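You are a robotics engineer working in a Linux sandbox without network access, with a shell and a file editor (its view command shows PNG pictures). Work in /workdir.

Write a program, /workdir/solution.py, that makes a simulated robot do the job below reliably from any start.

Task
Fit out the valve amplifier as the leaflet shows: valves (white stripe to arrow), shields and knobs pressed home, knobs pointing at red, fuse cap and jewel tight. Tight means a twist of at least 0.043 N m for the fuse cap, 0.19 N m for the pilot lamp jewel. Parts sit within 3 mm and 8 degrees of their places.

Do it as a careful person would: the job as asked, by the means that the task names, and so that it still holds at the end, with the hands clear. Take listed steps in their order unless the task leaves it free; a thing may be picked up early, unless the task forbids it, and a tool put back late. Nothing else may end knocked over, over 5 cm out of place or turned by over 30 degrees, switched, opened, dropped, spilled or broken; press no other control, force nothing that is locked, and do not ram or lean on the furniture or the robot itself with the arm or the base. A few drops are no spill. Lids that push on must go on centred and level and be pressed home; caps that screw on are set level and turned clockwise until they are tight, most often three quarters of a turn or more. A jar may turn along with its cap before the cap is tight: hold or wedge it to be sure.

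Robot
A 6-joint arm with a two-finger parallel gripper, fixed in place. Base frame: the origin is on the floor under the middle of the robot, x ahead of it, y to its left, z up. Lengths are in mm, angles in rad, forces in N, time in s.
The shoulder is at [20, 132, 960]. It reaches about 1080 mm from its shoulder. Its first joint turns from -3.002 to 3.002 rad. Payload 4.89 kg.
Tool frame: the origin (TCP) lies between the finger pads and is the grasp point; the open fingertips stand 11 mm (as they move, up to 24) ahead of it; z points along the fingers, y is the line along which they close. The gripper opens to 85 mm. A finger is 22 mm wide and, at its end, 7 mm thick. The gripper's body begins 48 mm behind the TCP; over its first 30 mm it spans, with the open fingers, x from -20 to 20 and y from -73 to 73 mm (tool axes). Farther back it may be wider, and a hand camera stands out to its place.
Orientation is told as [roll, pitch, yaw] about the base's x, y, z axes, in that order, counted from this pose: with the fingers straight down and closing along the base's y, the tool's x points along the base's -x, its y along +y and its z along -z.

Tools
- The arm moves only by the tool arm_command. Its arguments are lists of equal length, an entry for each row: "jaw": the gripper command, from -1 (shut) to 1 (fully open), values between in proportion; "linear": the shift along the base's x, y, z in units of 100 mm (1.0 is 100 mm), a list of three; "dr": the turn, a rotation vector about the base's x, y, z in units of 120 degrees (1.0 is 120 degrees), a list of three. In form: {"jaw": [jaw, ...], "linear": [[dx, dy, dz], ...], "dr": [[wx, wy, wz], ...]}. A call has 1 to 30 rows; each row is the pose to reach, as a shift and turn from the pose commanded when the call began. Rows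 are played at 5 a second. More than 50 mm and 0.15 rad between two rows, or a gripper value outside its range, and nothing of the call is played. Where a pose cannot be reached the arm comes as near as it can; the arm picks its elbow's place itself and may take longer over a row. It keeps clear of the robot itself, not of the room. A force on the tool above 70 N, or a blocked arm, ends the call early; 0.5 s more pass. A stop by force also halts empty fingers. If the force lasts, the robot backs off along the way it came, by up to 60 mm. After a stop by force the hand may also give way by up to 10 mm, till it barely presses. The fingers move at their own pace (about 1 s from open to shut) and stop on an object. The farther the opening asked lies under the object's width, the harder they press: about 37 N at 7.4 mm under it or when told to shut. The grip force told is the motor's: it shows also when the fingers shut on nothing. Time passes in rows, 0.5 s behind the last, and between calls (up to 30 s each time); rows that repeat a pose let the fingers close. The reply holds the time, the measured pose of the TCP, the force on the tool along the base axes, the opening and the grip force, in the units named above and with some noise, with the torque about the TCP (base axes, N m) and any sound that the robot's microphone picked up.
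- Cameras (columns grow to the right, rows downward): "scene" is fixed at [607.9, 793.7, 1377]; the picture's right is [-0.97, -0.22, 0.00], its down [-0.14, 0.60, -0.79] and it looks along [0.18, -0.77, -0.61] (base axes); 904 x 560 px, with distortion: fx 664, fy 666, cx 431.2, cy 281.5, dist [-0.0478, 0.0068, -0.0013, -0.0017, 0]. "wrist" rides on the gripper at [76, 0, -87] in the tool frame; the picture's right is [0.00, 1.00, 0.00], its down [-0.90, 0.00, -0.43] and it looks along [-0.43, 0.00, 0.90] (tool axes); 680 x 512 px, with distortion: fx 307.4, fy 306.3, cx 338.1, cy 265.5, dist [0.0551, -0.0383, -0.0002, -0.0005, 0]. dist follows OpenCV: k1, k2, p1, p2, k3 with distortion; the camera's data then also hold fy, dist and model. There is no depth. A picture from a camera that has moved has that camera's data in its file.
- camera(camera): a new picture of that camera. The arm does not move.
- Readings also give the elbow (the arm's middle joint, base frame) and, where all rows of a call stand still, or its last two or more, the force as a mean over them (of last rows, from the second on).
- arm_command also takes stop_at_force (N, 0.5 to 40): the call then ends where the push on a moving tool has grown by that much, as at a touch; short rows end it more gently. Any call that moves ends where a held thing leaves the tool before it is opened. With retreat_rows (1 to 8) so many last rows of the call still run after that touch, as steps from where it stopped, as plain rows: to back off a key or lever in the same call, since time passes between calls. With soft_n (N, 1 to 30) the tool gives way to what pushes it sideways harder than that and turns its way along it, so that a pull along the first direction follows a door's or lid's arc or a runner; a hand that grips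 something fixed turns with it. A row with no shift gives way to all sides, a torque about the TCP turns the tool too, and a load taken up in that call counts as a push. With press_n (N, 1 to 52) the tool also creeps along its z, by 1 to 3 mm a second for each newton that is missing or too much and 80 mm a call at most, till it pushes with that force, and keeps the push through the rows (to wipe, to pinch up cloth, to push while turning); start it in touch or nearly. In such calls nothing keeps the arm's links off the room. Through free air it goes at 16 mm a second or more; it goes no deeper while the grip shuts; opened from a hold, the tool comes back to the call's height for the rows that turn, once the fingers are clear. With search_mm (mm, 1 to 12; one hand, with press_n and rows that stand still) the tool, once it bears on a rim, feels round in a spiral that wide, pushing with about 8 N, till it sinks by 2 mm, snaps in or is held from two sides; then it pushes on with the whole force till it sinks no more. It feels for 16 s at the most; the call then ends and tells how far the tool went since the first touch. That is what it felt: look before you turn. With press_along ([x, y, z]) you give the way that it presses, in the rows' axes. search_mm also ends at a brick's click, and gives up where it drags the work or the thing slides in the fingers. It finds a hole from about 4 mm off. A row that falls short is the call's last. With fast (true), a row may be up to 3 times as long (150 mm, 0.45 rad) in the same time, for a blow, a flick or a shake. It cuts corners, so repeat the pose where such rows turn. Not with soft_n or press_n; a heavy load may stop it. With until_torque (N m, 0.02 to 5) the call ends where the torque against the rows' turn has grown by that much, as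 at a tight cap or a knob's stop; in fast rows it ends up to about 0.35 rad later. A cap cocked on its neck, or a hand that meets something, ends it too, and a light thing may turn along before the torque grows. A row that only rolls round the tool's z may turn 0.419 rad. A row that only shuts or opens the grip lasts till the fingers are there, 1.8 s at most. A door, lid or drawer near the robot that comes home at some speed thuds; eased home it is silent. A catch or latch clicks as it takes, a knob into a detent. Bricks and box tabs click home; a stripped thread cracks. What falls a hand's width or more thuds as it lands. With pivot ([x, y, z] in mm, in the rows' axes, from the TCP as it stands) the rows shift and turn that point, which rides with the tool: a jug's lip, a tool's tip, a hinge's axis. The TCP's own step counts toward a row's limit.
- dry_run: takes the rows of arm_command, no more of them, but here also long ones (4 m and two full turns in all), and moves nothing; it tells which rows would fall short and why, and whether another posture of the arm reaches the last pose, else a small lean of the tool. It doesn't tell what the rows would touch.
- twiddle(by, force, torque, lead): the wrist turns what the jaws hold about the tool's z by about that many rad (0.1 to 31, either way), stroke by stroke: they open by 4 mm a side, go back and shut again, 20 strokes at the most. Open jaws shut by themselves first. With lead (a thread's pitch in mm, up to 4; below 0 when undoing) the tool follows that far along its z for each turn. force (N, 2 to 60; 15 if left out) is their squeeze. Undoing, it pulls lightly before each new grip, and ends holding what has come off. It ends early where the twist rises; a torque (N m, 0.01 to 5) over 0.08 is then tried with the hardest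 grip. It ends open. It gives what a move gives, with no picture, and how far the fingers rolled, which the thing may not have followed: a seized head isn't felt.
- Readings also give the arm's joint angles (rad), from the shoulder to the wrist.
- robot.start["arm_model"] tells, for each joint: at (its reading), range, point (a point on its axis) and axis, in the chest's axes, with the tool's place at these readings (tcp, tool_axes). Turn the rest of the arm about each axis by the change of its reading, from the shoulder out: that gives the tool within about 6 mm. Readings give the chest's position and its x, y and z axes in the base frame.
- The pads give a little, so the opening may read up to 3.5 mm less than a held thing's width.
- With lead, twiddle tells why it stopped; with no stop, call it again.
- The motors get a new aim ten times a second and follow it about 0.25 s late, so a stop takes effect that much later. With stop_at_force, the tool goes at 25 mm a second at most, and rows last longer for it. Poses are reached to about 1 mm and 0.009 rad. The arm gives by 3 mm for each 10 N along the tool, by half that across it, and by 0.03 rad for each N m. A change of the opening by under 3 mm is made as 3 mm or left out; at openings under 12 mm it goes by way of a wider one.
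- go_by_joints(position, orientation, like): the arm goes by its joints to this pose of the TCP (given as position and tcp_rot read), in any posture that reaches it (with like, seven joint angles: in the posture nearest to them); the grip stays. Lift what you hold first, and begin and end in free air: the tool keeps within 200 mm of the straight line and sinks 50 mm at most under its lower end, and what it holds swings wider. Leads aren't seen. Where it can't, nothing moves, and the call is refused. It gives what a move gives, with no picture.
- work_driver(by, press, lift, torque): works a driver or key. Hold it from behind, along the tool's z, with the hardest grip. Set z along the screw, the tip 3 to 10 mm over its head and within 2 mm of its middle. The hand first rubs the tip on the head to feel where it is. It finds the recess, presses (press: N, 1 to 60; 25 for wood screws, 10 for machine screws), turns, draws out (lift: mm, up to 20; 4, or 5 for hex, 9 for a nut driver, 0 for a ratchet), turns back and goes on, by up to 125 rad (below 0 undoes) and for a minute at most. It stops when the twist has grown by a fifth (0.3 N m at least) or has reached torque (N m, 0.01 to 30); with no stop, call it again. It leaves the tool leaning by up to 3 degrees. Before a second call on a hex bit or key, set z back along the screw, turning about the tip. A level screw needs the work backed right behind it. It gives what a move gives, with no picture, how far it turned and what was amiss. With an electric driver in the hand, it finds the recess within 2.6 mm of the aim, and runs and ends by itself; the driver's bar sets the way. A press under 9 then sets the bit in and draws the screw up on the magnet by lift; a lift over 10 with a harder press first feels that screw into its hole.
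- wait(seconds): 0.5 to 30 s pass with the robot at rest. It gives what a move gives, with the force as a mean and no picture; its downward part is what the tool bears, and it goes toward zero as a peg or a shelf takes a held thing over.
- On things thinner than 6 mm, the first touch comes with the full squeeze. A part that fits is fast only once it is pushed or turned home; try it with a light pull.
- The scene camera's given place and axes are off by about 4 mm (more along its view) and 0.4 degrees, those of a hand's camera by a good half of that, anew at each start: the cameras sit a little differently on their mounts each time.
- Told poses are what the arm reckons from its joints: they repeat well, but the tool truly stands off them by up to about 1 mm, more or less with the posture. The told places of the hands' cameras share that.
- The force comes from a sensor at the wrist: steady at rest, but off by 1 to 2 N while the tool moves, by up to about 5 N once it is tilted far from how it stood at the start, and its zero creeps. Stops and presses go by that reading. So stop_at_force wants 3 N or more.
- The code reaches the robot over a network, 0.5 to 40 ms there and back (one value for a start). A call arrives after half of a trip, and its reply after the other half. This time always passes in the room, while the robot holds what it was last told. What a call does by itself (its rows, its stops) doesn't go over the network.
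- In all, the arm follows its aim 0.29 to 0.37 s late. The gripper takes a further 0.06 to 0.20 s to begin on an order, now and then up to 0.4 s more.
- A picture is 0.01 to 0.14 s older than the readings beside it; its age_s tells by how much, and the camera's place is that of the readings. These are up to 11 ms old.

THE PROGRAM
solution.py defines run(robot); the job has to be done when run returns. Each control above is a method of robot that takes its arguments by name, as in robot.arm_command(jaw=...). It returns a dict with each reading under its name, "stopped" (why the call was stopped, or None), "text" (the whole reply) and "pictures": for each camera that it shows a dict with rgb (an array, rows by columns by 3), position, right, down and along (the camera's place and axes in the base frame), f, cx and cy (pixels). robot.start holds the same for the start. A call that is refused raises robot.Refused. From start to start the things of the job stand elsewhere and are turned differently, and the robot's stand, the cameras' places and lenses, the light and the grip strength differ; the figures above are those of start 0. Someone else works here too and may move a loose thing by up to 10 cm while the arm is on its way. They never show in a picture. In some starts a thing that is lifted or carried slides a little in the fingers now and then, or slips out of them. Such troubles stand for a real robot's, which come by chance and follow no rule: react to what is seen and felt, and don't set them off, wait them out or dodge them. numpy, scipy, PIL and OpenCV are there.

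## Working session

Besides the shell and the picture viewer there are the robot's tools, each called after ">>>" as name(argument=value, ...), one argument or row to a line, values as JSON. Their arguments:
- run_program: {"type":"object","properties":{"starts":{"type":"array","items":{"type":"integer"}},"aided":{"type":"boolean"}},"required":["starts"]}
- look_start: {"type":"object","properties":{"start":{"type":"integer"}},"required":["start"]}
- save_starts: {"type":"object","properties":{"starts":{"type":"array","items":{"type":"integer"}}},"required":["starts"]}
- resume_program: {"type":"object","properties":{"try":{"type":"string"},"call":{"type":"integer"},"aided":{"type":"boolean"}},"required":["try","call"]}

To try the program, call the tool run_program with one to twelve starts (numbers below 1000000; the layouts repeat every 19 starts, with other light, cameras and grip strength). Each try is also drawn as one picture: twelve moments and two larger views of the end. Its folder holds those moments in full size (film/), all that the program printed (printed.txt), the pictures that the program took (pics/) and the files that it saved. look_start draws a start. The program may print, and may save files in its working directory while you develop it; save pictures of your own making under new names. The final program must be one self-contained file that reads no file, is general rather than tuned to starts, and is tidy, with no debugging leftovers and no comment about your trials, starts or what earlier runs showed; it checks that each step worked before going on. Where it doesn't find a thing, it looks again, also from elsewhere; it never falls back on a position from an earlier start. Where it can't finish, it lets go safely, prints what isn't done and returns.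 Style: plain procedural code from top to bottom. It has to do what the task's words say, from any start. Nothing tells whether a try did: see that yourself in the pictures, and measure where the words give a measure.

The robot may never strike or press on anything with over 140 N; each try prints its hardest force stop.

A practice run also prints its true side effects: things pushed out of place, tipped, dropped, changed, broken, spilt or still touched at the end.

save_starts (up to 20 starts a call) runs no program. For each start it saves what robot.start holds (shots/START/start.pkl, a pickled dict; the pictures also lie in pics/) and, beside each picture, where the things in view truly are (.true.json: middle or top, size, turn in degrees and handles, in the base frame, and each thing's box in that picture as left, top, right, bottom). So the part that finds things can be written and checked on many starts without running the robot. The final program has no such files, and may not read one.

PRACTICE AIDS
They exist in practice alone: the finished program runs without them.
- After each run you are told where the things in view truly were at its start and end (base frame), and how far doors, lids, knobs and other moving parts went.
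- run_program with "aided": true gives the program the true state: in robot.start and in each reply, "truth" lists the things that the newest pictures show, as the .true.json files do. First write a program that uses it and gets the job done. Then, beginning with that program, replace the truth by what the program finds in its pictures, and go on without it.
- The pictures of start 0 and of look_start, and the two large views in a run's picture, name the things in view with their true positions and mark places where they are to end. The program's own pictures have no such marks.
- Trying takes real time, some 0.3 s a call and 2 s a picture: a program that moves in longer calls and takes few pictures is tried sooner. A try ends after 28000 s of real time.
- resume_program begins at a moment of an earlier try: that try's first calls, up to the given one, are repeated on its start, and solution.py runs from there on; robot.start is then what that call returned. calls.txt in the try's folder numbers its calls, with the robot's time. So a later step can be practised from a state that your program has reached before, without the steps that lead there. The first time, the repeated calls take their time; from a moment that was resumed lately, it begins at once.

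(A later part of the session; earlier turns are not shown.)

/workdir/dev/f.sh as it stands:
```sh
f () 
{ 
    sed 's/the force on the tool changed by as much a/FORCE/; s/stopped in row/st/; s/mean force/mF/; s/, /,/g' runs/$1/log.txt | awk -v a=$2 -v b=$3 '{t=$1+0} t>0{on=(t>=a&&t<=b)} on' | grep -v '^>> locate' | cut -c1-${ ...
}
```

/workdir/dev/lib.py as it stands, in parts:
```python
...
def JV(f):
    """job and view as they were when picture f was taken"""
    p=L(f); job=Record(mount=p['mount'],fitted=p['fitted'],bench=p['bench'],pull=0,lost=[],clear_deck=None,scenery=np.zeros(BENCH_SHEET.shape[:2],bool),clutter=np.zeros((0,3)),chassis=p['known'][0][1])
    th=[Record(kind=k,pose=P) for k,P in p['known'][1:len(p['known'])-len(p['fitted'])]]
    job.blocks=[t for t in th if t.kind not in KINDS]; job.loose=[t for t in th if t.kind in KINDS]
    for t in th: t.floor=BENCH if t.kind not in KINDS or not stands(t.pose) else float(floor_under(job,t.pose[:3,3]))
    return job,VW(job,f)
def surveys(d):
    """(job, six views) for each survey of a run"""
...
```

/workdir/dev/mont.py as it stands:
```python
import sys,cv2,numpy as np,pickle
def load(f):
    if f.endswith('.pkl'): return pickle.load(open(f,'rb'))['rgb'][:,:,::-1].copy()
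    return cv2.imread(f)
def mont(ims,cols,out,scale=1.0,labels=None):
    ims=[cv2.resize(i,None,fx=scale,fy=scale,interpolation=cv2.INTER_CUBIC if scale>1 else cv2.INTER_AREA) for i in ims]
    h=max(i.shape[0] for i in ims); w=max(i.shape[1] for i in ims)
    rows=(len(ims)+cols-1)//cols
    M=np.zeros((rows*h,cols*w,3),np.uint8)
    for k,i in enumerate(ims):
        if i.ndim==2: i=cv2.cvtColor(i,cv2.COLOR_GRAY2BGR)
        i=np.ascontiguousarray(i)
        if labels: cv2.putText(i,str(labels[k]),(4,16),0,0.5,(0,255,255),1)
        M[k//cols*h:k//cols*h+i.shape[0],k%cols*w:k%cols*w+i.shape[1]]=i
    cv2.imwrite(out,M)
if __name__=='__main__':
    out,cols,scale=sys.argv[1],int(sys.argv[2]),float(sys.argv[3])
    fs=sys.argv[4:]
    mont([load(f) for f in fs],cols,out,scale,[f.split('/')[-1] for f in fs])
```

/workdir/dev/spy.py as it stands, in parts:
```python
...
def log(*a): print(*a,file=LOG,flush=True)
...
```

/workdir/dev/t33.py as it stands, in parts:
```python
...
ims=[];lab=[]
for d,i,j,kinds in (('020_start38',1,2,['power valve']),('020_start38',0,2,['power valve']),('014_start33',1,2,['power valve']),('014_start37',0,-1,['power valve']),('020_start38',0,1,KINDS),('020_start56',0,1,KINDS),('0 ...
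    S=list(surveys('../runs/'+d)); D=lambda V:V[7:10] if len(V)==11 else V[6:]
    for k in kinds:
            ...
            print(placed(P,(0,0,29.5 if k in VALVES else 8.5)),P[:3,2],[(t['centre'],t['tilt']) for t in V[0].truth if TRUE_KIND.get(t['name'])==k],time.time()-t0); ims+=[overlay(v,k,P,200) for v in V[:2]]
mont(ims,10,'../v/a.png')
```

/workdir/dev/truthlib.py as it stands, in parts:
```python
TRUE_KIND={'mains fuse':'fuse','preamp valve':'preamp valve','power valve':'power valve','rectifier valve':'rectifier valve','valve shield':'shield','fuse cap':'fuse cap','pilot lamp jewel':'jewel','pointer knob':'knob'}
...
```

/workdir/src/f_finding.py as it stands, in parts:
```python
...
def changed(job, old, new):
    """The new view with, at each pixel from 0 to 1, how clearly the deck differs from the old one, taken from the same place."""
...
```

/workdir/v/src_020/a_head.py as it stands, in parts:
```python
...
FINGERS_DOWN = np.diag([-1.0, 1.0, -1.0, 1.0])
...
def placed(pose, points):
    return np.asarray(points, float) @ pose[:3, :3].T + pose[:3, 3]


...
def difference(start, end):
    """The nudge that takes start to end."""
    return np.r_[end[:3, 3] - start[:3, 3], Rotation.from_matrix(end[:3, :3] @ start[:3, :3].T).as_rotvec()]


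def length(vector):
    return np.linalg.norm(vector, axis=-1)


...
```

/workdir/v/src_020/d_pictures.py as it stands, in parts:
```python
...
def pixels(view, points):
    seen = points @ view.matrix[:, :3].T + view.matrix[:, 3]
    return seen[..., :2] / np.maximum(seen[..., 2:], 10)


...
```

View /workdir/start0/pics/000_scene.png

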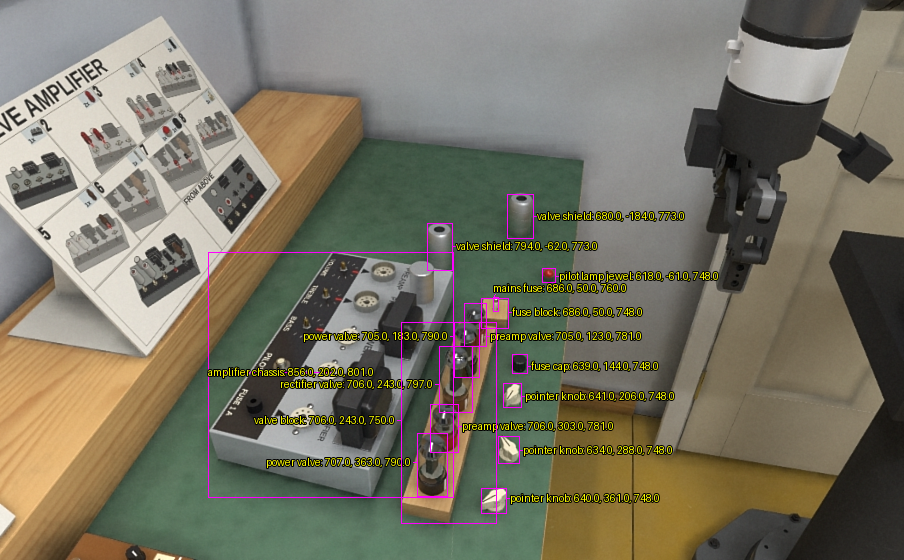

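```bash
cd /workdir/dev && export OMP_NUM_THREADS=1 && cat > t34.py <<'E'
from lib import *
ims=[];lab=[]
for d,i,j in (('020_start38',1,2),('014_start33',1,2),('020_start56',0,1),('020_start45',1,2),('020_start43',0,1)):
    S=list(surveys('../runs/'+d)); D=lambda V:V[7:10] if len(V)==11 else V[6:]
    job=S[j][0]; job.loose=[]; job.clear_deck=Record(views=D(S[i][1]),chassis=S[i][0].chassis,fitted=len(S[i][0].fitted)); V=D(S[j][1])
    print(d,len(S),len(S[i][0].fitted),len(job.fitted),difference(job.chassis,job.clear_deck.chassis))
    for o,n in list(zip(job.clear_deck.views,V))[:2]:
        c=changed(job,o,n); im=np.uint8(n.rgb[...,::-1]).copy(); ims.append(im.copy()); lab.append(d)
        im=np.uint8(im*0.5); im[...,2]=np.maximum(im[...,2],c.change*255); im[c.hidden,0]=160; ims.append(im); lab.append('')
mont(ims,4,'../v/a.png',0.62,lab)
E
python t34.py
```

```text
020_start38 13 3 5 [-0.06 -0.    0.    0.    0.    0.  ]
014_start33 21 0 4 [-0.   -0.09  0.    0.    0.    0.  ]
020_start56 2 0 8 [0.25 0.07 0.   0.   0.   0.  ]
020_start45 11 0 12 [ 0.08 -0.15  0.    0.    0.   -0.  ]
020_start43 14 0 9 [-0.52  0.27  0.    0.    0.    0.  ]
```

View /workdir/v/a.png

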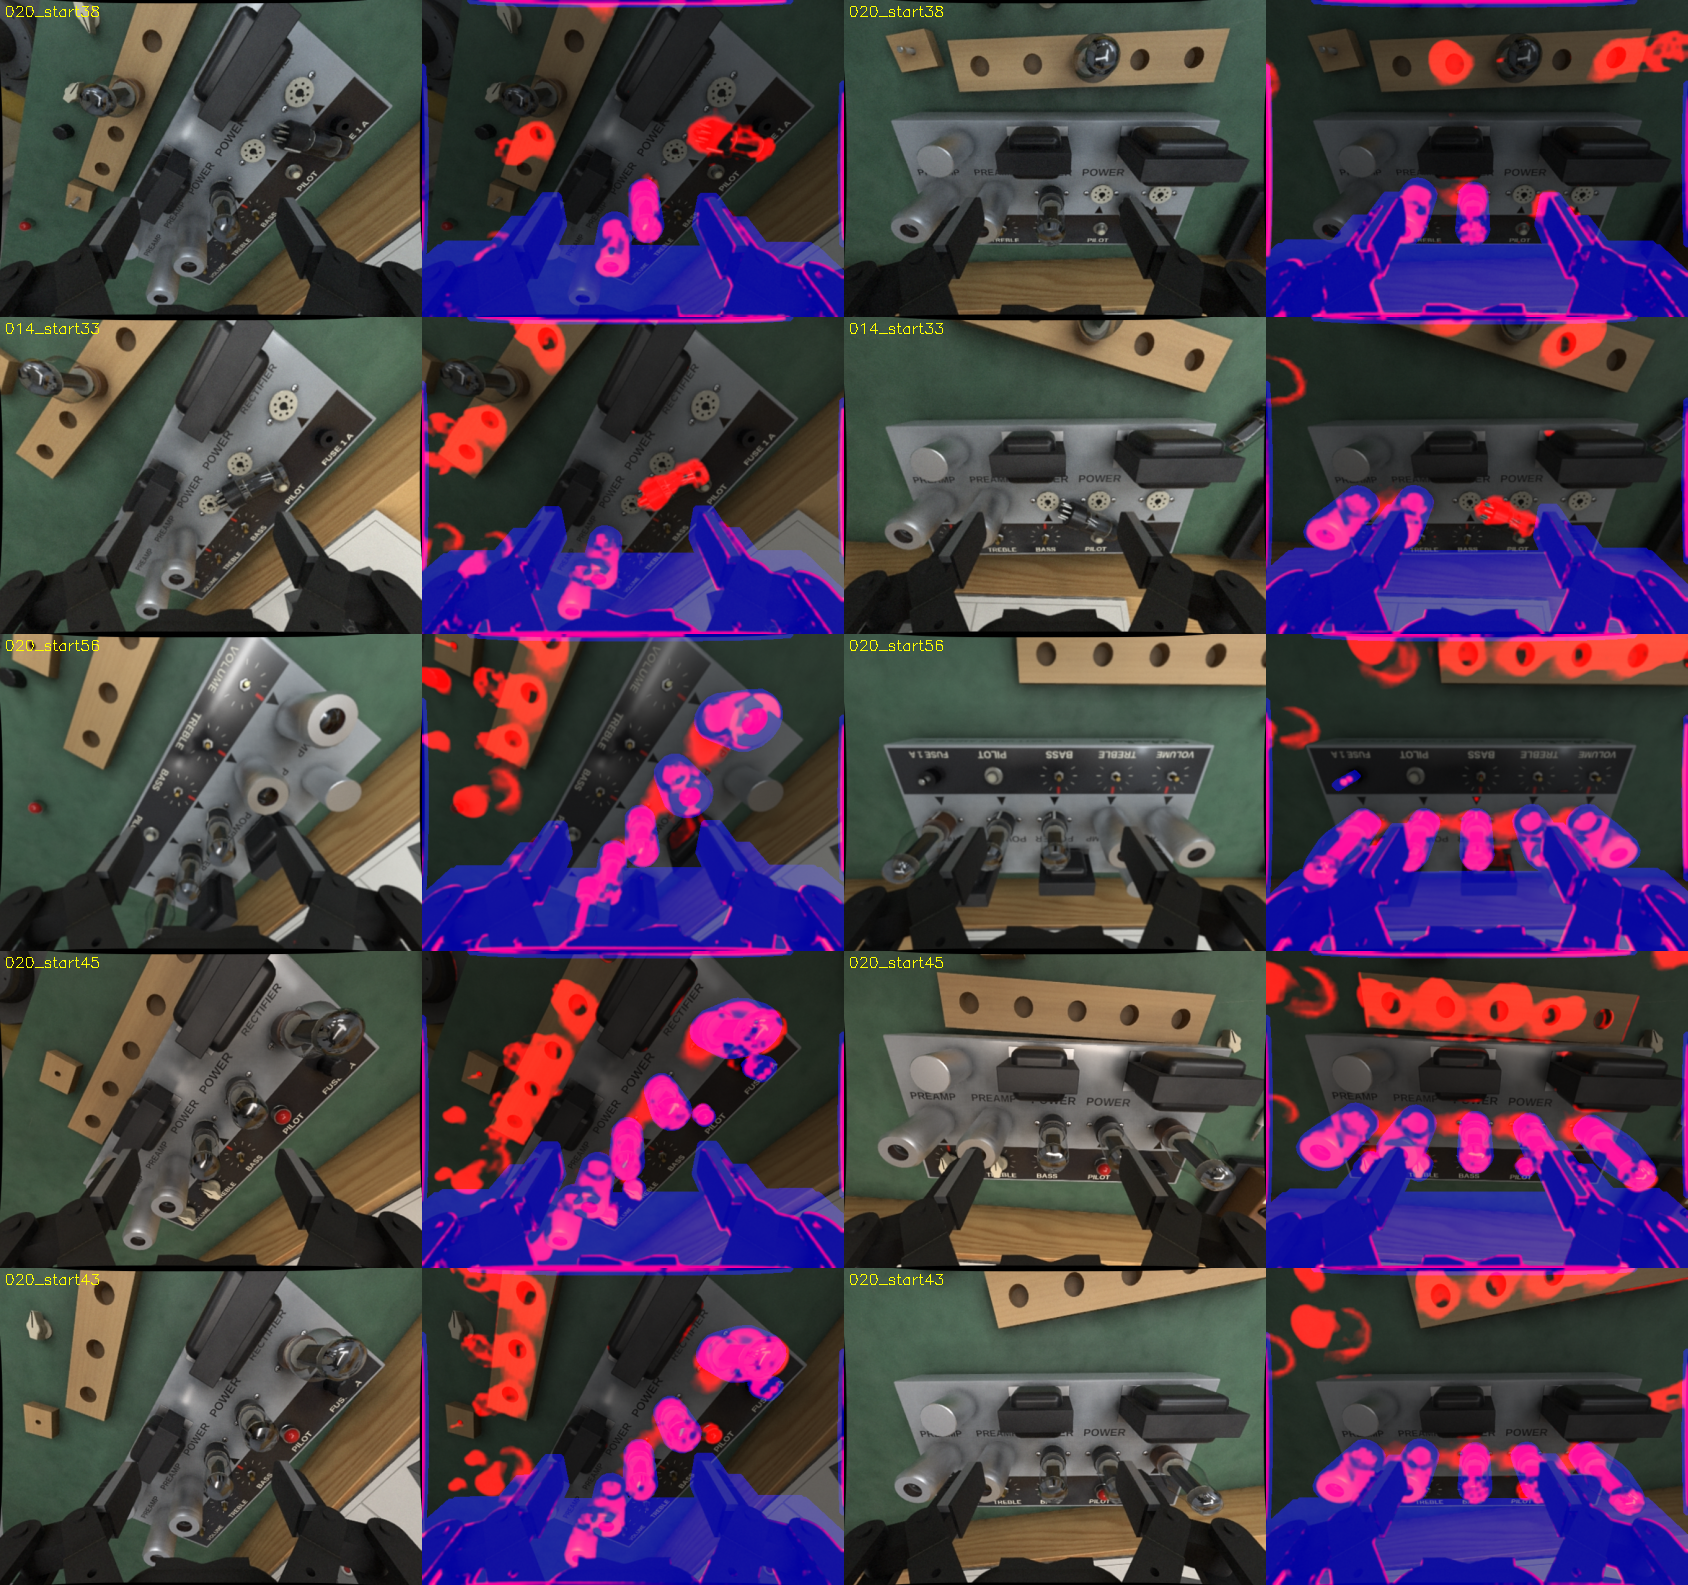

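```bash
cd /workdir && for d in runs/01[1-4]_* runs/020_*; do n=$(grep -h 'left the tool\|thud\|slid' $d/log.txt 2>/dev/null | grep -v NOTE | head -3 | sed 's/, /,/g' | cut -c1-260); [ -n "$n" ] && echo "$d: $n"; done; grep -h 'NOTE inhand' runs/014_*/log.txt runs/020_*/log.txt | cut -c1-120 | head -40
```

```text
runs/011_start10: 1007.6 move<push_chassis_back 7  [841.4,138.0,780.1] e [7.6,0.1,-0.9] 0.003 F [0.4,0.0,0.5] Tz 0.01 op 85.1 stops so far: 2,the hardest at 70 N | stopped in row 5: the held thing left the tool; the commanded pose is now the measured one
runs/013_start10: 986.0 move<run 8  [875.7,120.1,832.1] e [-0.6,-6.9,3.1] 0.016 F [-1.1,-23.5,6.6] Tz 0.1 op 36.9 heard: pop | stopped in row 8: the held thing left the tool; the commanded pose is now the measured one
1013.4 move<run 7  [834.0,139.5,780.5] e [9.3,0.0,-0.5] 0.007 F [1.0,0.3,-0.6] Tz 0.0 op 85.1 stopped in row 5: the held thing left the tool; the commanded pose is now the measured one
runs/014_start30: 1265.5 move<push_chassis_back 7  [795.1,336.2,780.4] e [10.5,-0.6,-0.6] 0.003 F [-0.7,0.3,-0.8] Tz -0.03 op 84.7 stopped in row 5: the held thing left the tool; the commanded pose is now the measured one
runs/014_start33: 327.6 travel<carry 35  [853.5,297.8,946.5] e [153.2,-141.2,109.5] 2.545 F [-0.4,-0.9,0.1] Tz 0.02 op 0.0 stopped in row 8: the held thing left the tool; the commanded pose is now the measured one
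runs/014_start37: 353.7 travel<carry 13  [888.1,11.2,875.9] e [0.5,-0.3,-0.1] 0.002 F [0.4,0.2,0.0] Tz 0.01 op 0.0 stopped in row 13: the held thing left the tool; the commanded pose is now the measured one
runs/020_start38: 358.6 travel<carry 45  [859.4,264.4,929.0] e [-0.5,-0.2,39.5] 0.003 F [0.0,0.0,-0.3] Tz 0.02 op 0.0 stopped in row 21: the held thing left the tool; the commanded pose is now the measured one
runs/020_start43: 721.3 travel<carry 27  [911.9,-82.9,912.7] e [321.7,264.7,119.2] 1.604 F [0.4,-0.1,-0.4] Tz 0.01 op 0.0 stopped in row 5: the held thing left the tool; the commanded pose is now the measured one
runs/020_start48: 1097.1 move<push_chassis_back 6  [846.3,138.6,781.0] e [5.8,0.2,0.0] 0.001 F [1.1,1.9,0.2] Tz -0.1 op 85.1 stopped in row 5: the held thing left the tool; the commanded pose is now the measured one
runs/020_start55: 288.0 move<take 4  [694.5,481.4,795.7] e [0.7,0.1,1.7] 0.007 F [0.5,1.2,1.6] Tz -0.04 op 0.0 stopped in row 4: the held thing left the tool; the commanded pose is now the measured one
773.3 travel<carry 24  [887.4,396.5,909.3] e [179.2,331.2,114.9] 0.944 F [-0.1,0.1,-1.2] Tz 0.0 op 0.0 stopped in row 5: the held thing left the tool; the commanded pose is now the measured one
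865.4 travel<carry 6  [887.5,397.5,852.3] e [0.7,0.9,-0.1] 0.015 F [0.2,0.0,-0.7] Tz 0.0 op 0.0 stopped in row 3: the held thing left the tool; the commanded pose is now the measured one
NOTE inhand shield [-1.4 -1.8 -2.6 -0.   0.7] 209.7
NOTE inhand rectifier valve [ 1.9  2.6 -0.3  4.2 -0.2] 321.5
NOTE inhand knob [-2.8  0.7  2.7  0.2  1.7] 626.6
NOTE inhand jewel [  2.4   2.5   0.1   0.  116.8] 907.3
NOTE inhand jewel [  0.9   2.2   0.    0.  120.8] 957.8
NOTE inhand jewel [ -0.3   2.4  -0.    0.  120.7] 1007.8
NOTE inhand jewel [  1.    2.2  -0.2   0.  122.9] 1057.8
NOTE inhand jewel [  1.5   2.1  -0.8   0.  121.9] 1108.1
NOTE inhand jewel [  1.4   2.4  -0.1   0.  119.9] 1158.2
NOTE inhand jewel [  2.    2.5   0.1   0.  120.7] 1208.4
NOTE inhand jewel [  1.1   2.3  -0.6   0.  126.9] 1258.6
NOTE inhand preamp valve [-3.7 -1.4 -0.1  1.  -0.2] 466.8
NOTE inhand rectifier valve [-4.4 -1.7  0.1  1.   1.8] 671.4
NOTE inhand rectifier valve [-3.2 -1.9 -0.6 -1.  -0.1] 734.2
NOTE inhand rectifier valve [-3.2 -1.4  0.2 -1.1 -0.2] 795.9
NOTE inhand preamp valve [ 3.6  2.3  0.5 -6.6  0.9] 199.0
NOTE inhand power valve [ 3.   3.2  1.8 -2.6  0.8] 307.9
NOTE inhand power valve [ 3.7 -0.9  0.4  0.7  0.7] 596.2
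NOTE inhand power valve [-2.  -2.7  0.3 -0.4 -0.2] 281.9
NOTE inhand shield [  1.2  -0.7 -21.7  -0.    0.7] 137.7
NOTE inhand power valve [ 2.5  1.6  0.5 -1.3  1. ] 279.4
NOTE inhand preamp valve [ 2.7  2.3  0.2  0.3 -0.3] 227.1
NOTE inhand shield [ 1.3  2.8 -0.4 -0.  -0.4] 304.8
NOTE inhand power valve [ 2.4  2.3 -0.3 -0.7 -0.4] 348.8
NOTE inhand rectifier valve [ 1.1  0.9  0.4 -0.3  4.8] 534.0
NOTE inhand rectifier valve [ 2.9  1.6 -0.4  1.  -0.1] 619.5
NOTE inhand preamp valve [-0.7  1.3 -0.4  4.   0.8] 143.3
NOTE inhand preamp valve [ 0.6 -1.3  0.6  4.1  0.7] 143.7
NOTE inhand preamp valve [ 0.8  0.8  0.1  5.2 -0.2] 268.2
NOTE inhand power valve [ 3.1 -0.9 -0.   1.3 -0.3] 499.2
NOTE inhand power valve [ 2.7 -2.7  0.1  3.   0.8] 582.6
NOTE inhand rectifier valve [ 2.7  1.9 -0.   0.1  1.9] 722.8
NOTE inhand rectifier valve [ 1.   1.6 -1.9 -0.5  4.8] 749.5
NOTE inhand preamp valve [ 0.7 -1.  -0.6  4.1 -0.3] 131.4
NOTE inhand rectifier valve [-1.2 -0.2 -1.5  0.4  3.7] 479.4
```

```bash
cd /workdir && . dev/f.sh; f 020_start55 260 290 150; echo; f 020_start43 712 722 150; echo; for d in 014_start33 014_start37 020_start38 020_start55; do echo $d; awk '/left the tool/{exit} /=====|set_fingers<take/{print substr($0,1,28)}' runs/$d/log.txt | tr '\n' ';'; echo; done; grep -l 'inhand shield \[  1.2' runs/0*/log.txt
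```

```text
261.7 press<press_home 6 {'press_n': 1} [831.1,325.7,849.8] e [0.5,-0.2,0.0] 0.0 F [2.5,1.9,1.1] Tz 0.02 op 28.3 
262.9 set_fingers<let_go 1  [830.6,325.3,848.9] e [-0.5,-0.4,-0.9] 0.009 F [-0.3,0.0,-0.3] Tz 0.03 op 38.4 
264.3 let_go<fit 4  [830.5,325.2,903.3] e [-0.2,0.1,-0.1] 0.002 F [-0.5,0.1,-1.1] Tz 0.0 op 37.9 
>> fit 0.4s (True,'cost 1.7 tilt 0')
>> carry_out 1.8s True
===== power valve (60,0,4)
272.8 travel<look_at 33  [736.8,539.8,865.6] e [-0.9,0.3,0.2] 0.01 F [-0.8,0.2,-0.2] Tz 0.02 op 75.1 
PIC 30 at
>> look_closely 1.5s (True,'power valve [657.1 473.9 756.1] t91 err [ 0.5  0.7 -0.5 -0.  -0.1]')
281.0 travel<take 17  [694.2,481.1,828.7] e [0.4,-0.2,0.2] 0.007 F [-0.2,0.7,0.6] Tz -0.02 op 43.2 
PIC 31 close
>> still_there 0.1s (True,)
282.1 move<take 2  [694.2,481.2,823.5] e [0.4,-0.1,-0.0] 0.007 F [-0.2,1.5,0.6] Tz -0.04 op 43.2 
284.9 take<set_aside 7 {'stop_at_force': 8} [694.4,481.2,771.9] e [0.6,-0.1,-0.1] 0.007 F [-0.1,0.7,1.1] Tz 0.0 op 43.2 
286.3 set_fingers<take 1  [694.3,481.2,771.9] e [0.5,-0.1,-0.1] 0.008 F [0.1,0.7,1.0] Tz -0.01 op 28.8 
288.0 move<take 4  [694.5,481.4,795.7] e [0.7,0.1,1.7] 0.007 F [0.5,1.2,1.6] Tz -0.04 op 0.0 st 4: the held thing left the tool; the commanded pose is
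NOTE 288.0 move<take st 4: the held thing left the tool; the commanded pose is now the measured one
289.5 set_fingers<let_go 1  [694.5,481.4,795.6] e [0.0,0.0,-0.1] 0.0 F [0.2,1.2,0.4] Tz -0.04 op 38.9 

713.9 screw_tight<fit 17 {'until_torque': 0.27} [912.0,-82.0,822.8] e [0.3,0.6,-0.2] 0.017 F [0.5,0.1,0.0] Tz 0.46 op 19.1 
719.6 screw_tight<fit 20  [912.1,-82.8,823.2] e [0.2,-0.2,0.2] 0.016 F [0.6,-0.3,0.2] Tz 0.03 op 19.1 
721.3 travel<carry 27  [911.9,-82.9,912.7] e [321.7,264.7,119.2] 1.604 F [0.4,-0.1,-0.4] Tz 0.01 op 0.0 st 5: the held thing left the tool; the comman
NOTE 721.3 travel<carry st 5: the held thing left the tool; the commanded pose is now the measured one

014_start33
===== preamp valve (-145, 0,;140.4 set_fingers<take 1  [6;===== preamp valve (-75, 0, ;188.2 set_fingers<take 1  [6;===== shield (-145, 0, 1);233.6 set_fingers<take 1  [6;===== shield (-75, 0, 1);261.4 set_fingers<take 1  [7;===== power valve (-5, 0, 4);296.9 set_fingers<take 1  [6;
014_start37
===== preamp valve (-145, 0,;77.2 set_fingers<take 1  [70;===== preamp valve (-75, 0, ;106.9 set_fingers<take 1  [7;===== shield (-145, 0, 1);132.0 set_fingers<take 1  [7;282.3 set_fingers<take 1  [6;===== shield (-75, 0, 1);313.5 set_fingers<take 1  [7;===== power valve (-5, 0, 4);349.2 set_fingers<take 1  [7;
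020_start38
===== preamp valve (-145, 0,;87.1 set_fingers<take 1  [70;===== preamp valve (-75, 0, ;131.0 set_fingers<take 1  [7;===== shield (-145, 0, 1);175.1 set_fingers<take 1  [6;===== shield (-75, 0, 1);266.8 set_fingers<take 1  [7;===== power valve (-5, 0, 4);306.1 set_fingers<take 1  [7;===== power valve (60, 0, 4);347.5 set_fingers<take 1  [7;
020_start55
===== preamp valve (-145, 0,;89.0 set_fingers<take 1  [64;===== preamp valve (-75, 0, ;132.5 set_fingers<take 1  [6;===== shield (-145, 0, 1);173.9 set_fingers<take 1  [5;===== shield (-75, 0, 1);204.7 set_fingers<take 1  [6;===== power valve (-5, 0, 4);241.8 set_fingers<take 1  [6;===== power valve (60, 0, 4);286.3 set_fingers<take 1  [6;
runs/014_start37/log.txt
```

```bash
cd /workdir/dev && export OMP_NUM_THREADS=1 && cat ../runs/016_start23/printed.txt | head -5; grep -n 'AFTER' ../runs/016_*/log.txt; cat > t35.py <<'E'
from lib import *
d='../runs/016_start23'
n=int([l for l in open(d+'/log.txt') if l.startswith('AFTER')][0].split()[1])
ims=[];lab=[]
for f in sorted(glob.glob(d+'/s*at.pkl')):
    k=int(f.split('/s')[-1][:3])
    if k<n: continue
    job,v=JV(f)
    i=len(ims)%3
    # the thing looked at
    T=[t for t in v.truth if t['name'] in TRUE_KIND]
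    aim=placed(v.tool@FINGERS_DOWN,(-76+(100 if i else 0),0,0))
    t=min(T,key=lambda t:length((np.array(t['centre'])-aim)[:2])); c=np.array(t['centre'],float)
    p=pixels(v,c); s=200/((110 if 'valve' in t['name'] else 50)*307/length(c-v.pose[:3,3]))
    M=np.array([[s,0,100-s*p[0]],[0,s,100-s*p[1]]])
    ims.append(np.uint8(255*(np.clip(cv2.warpAffine(v.rgb[...,::-1].copy(),M,(200,200),flags=cv2.INTER_CUBIC),0,255)/255)**.7)); lab.append(f"{k} {t['name'][-6:]} t{t['tilt']} z{t['centre'][2]}")
mont(ims,9,'../v/a.png',1,lab)
E
python t35.py
```

```text
valve 755.0 91;  knob 748.0 110; e cap 749.0 89; hield 761.0 90; jewel 804.0 124; hield 817.0 90;  knob 804.0 0; valve 812.0 91; 159:AFTER 34
```

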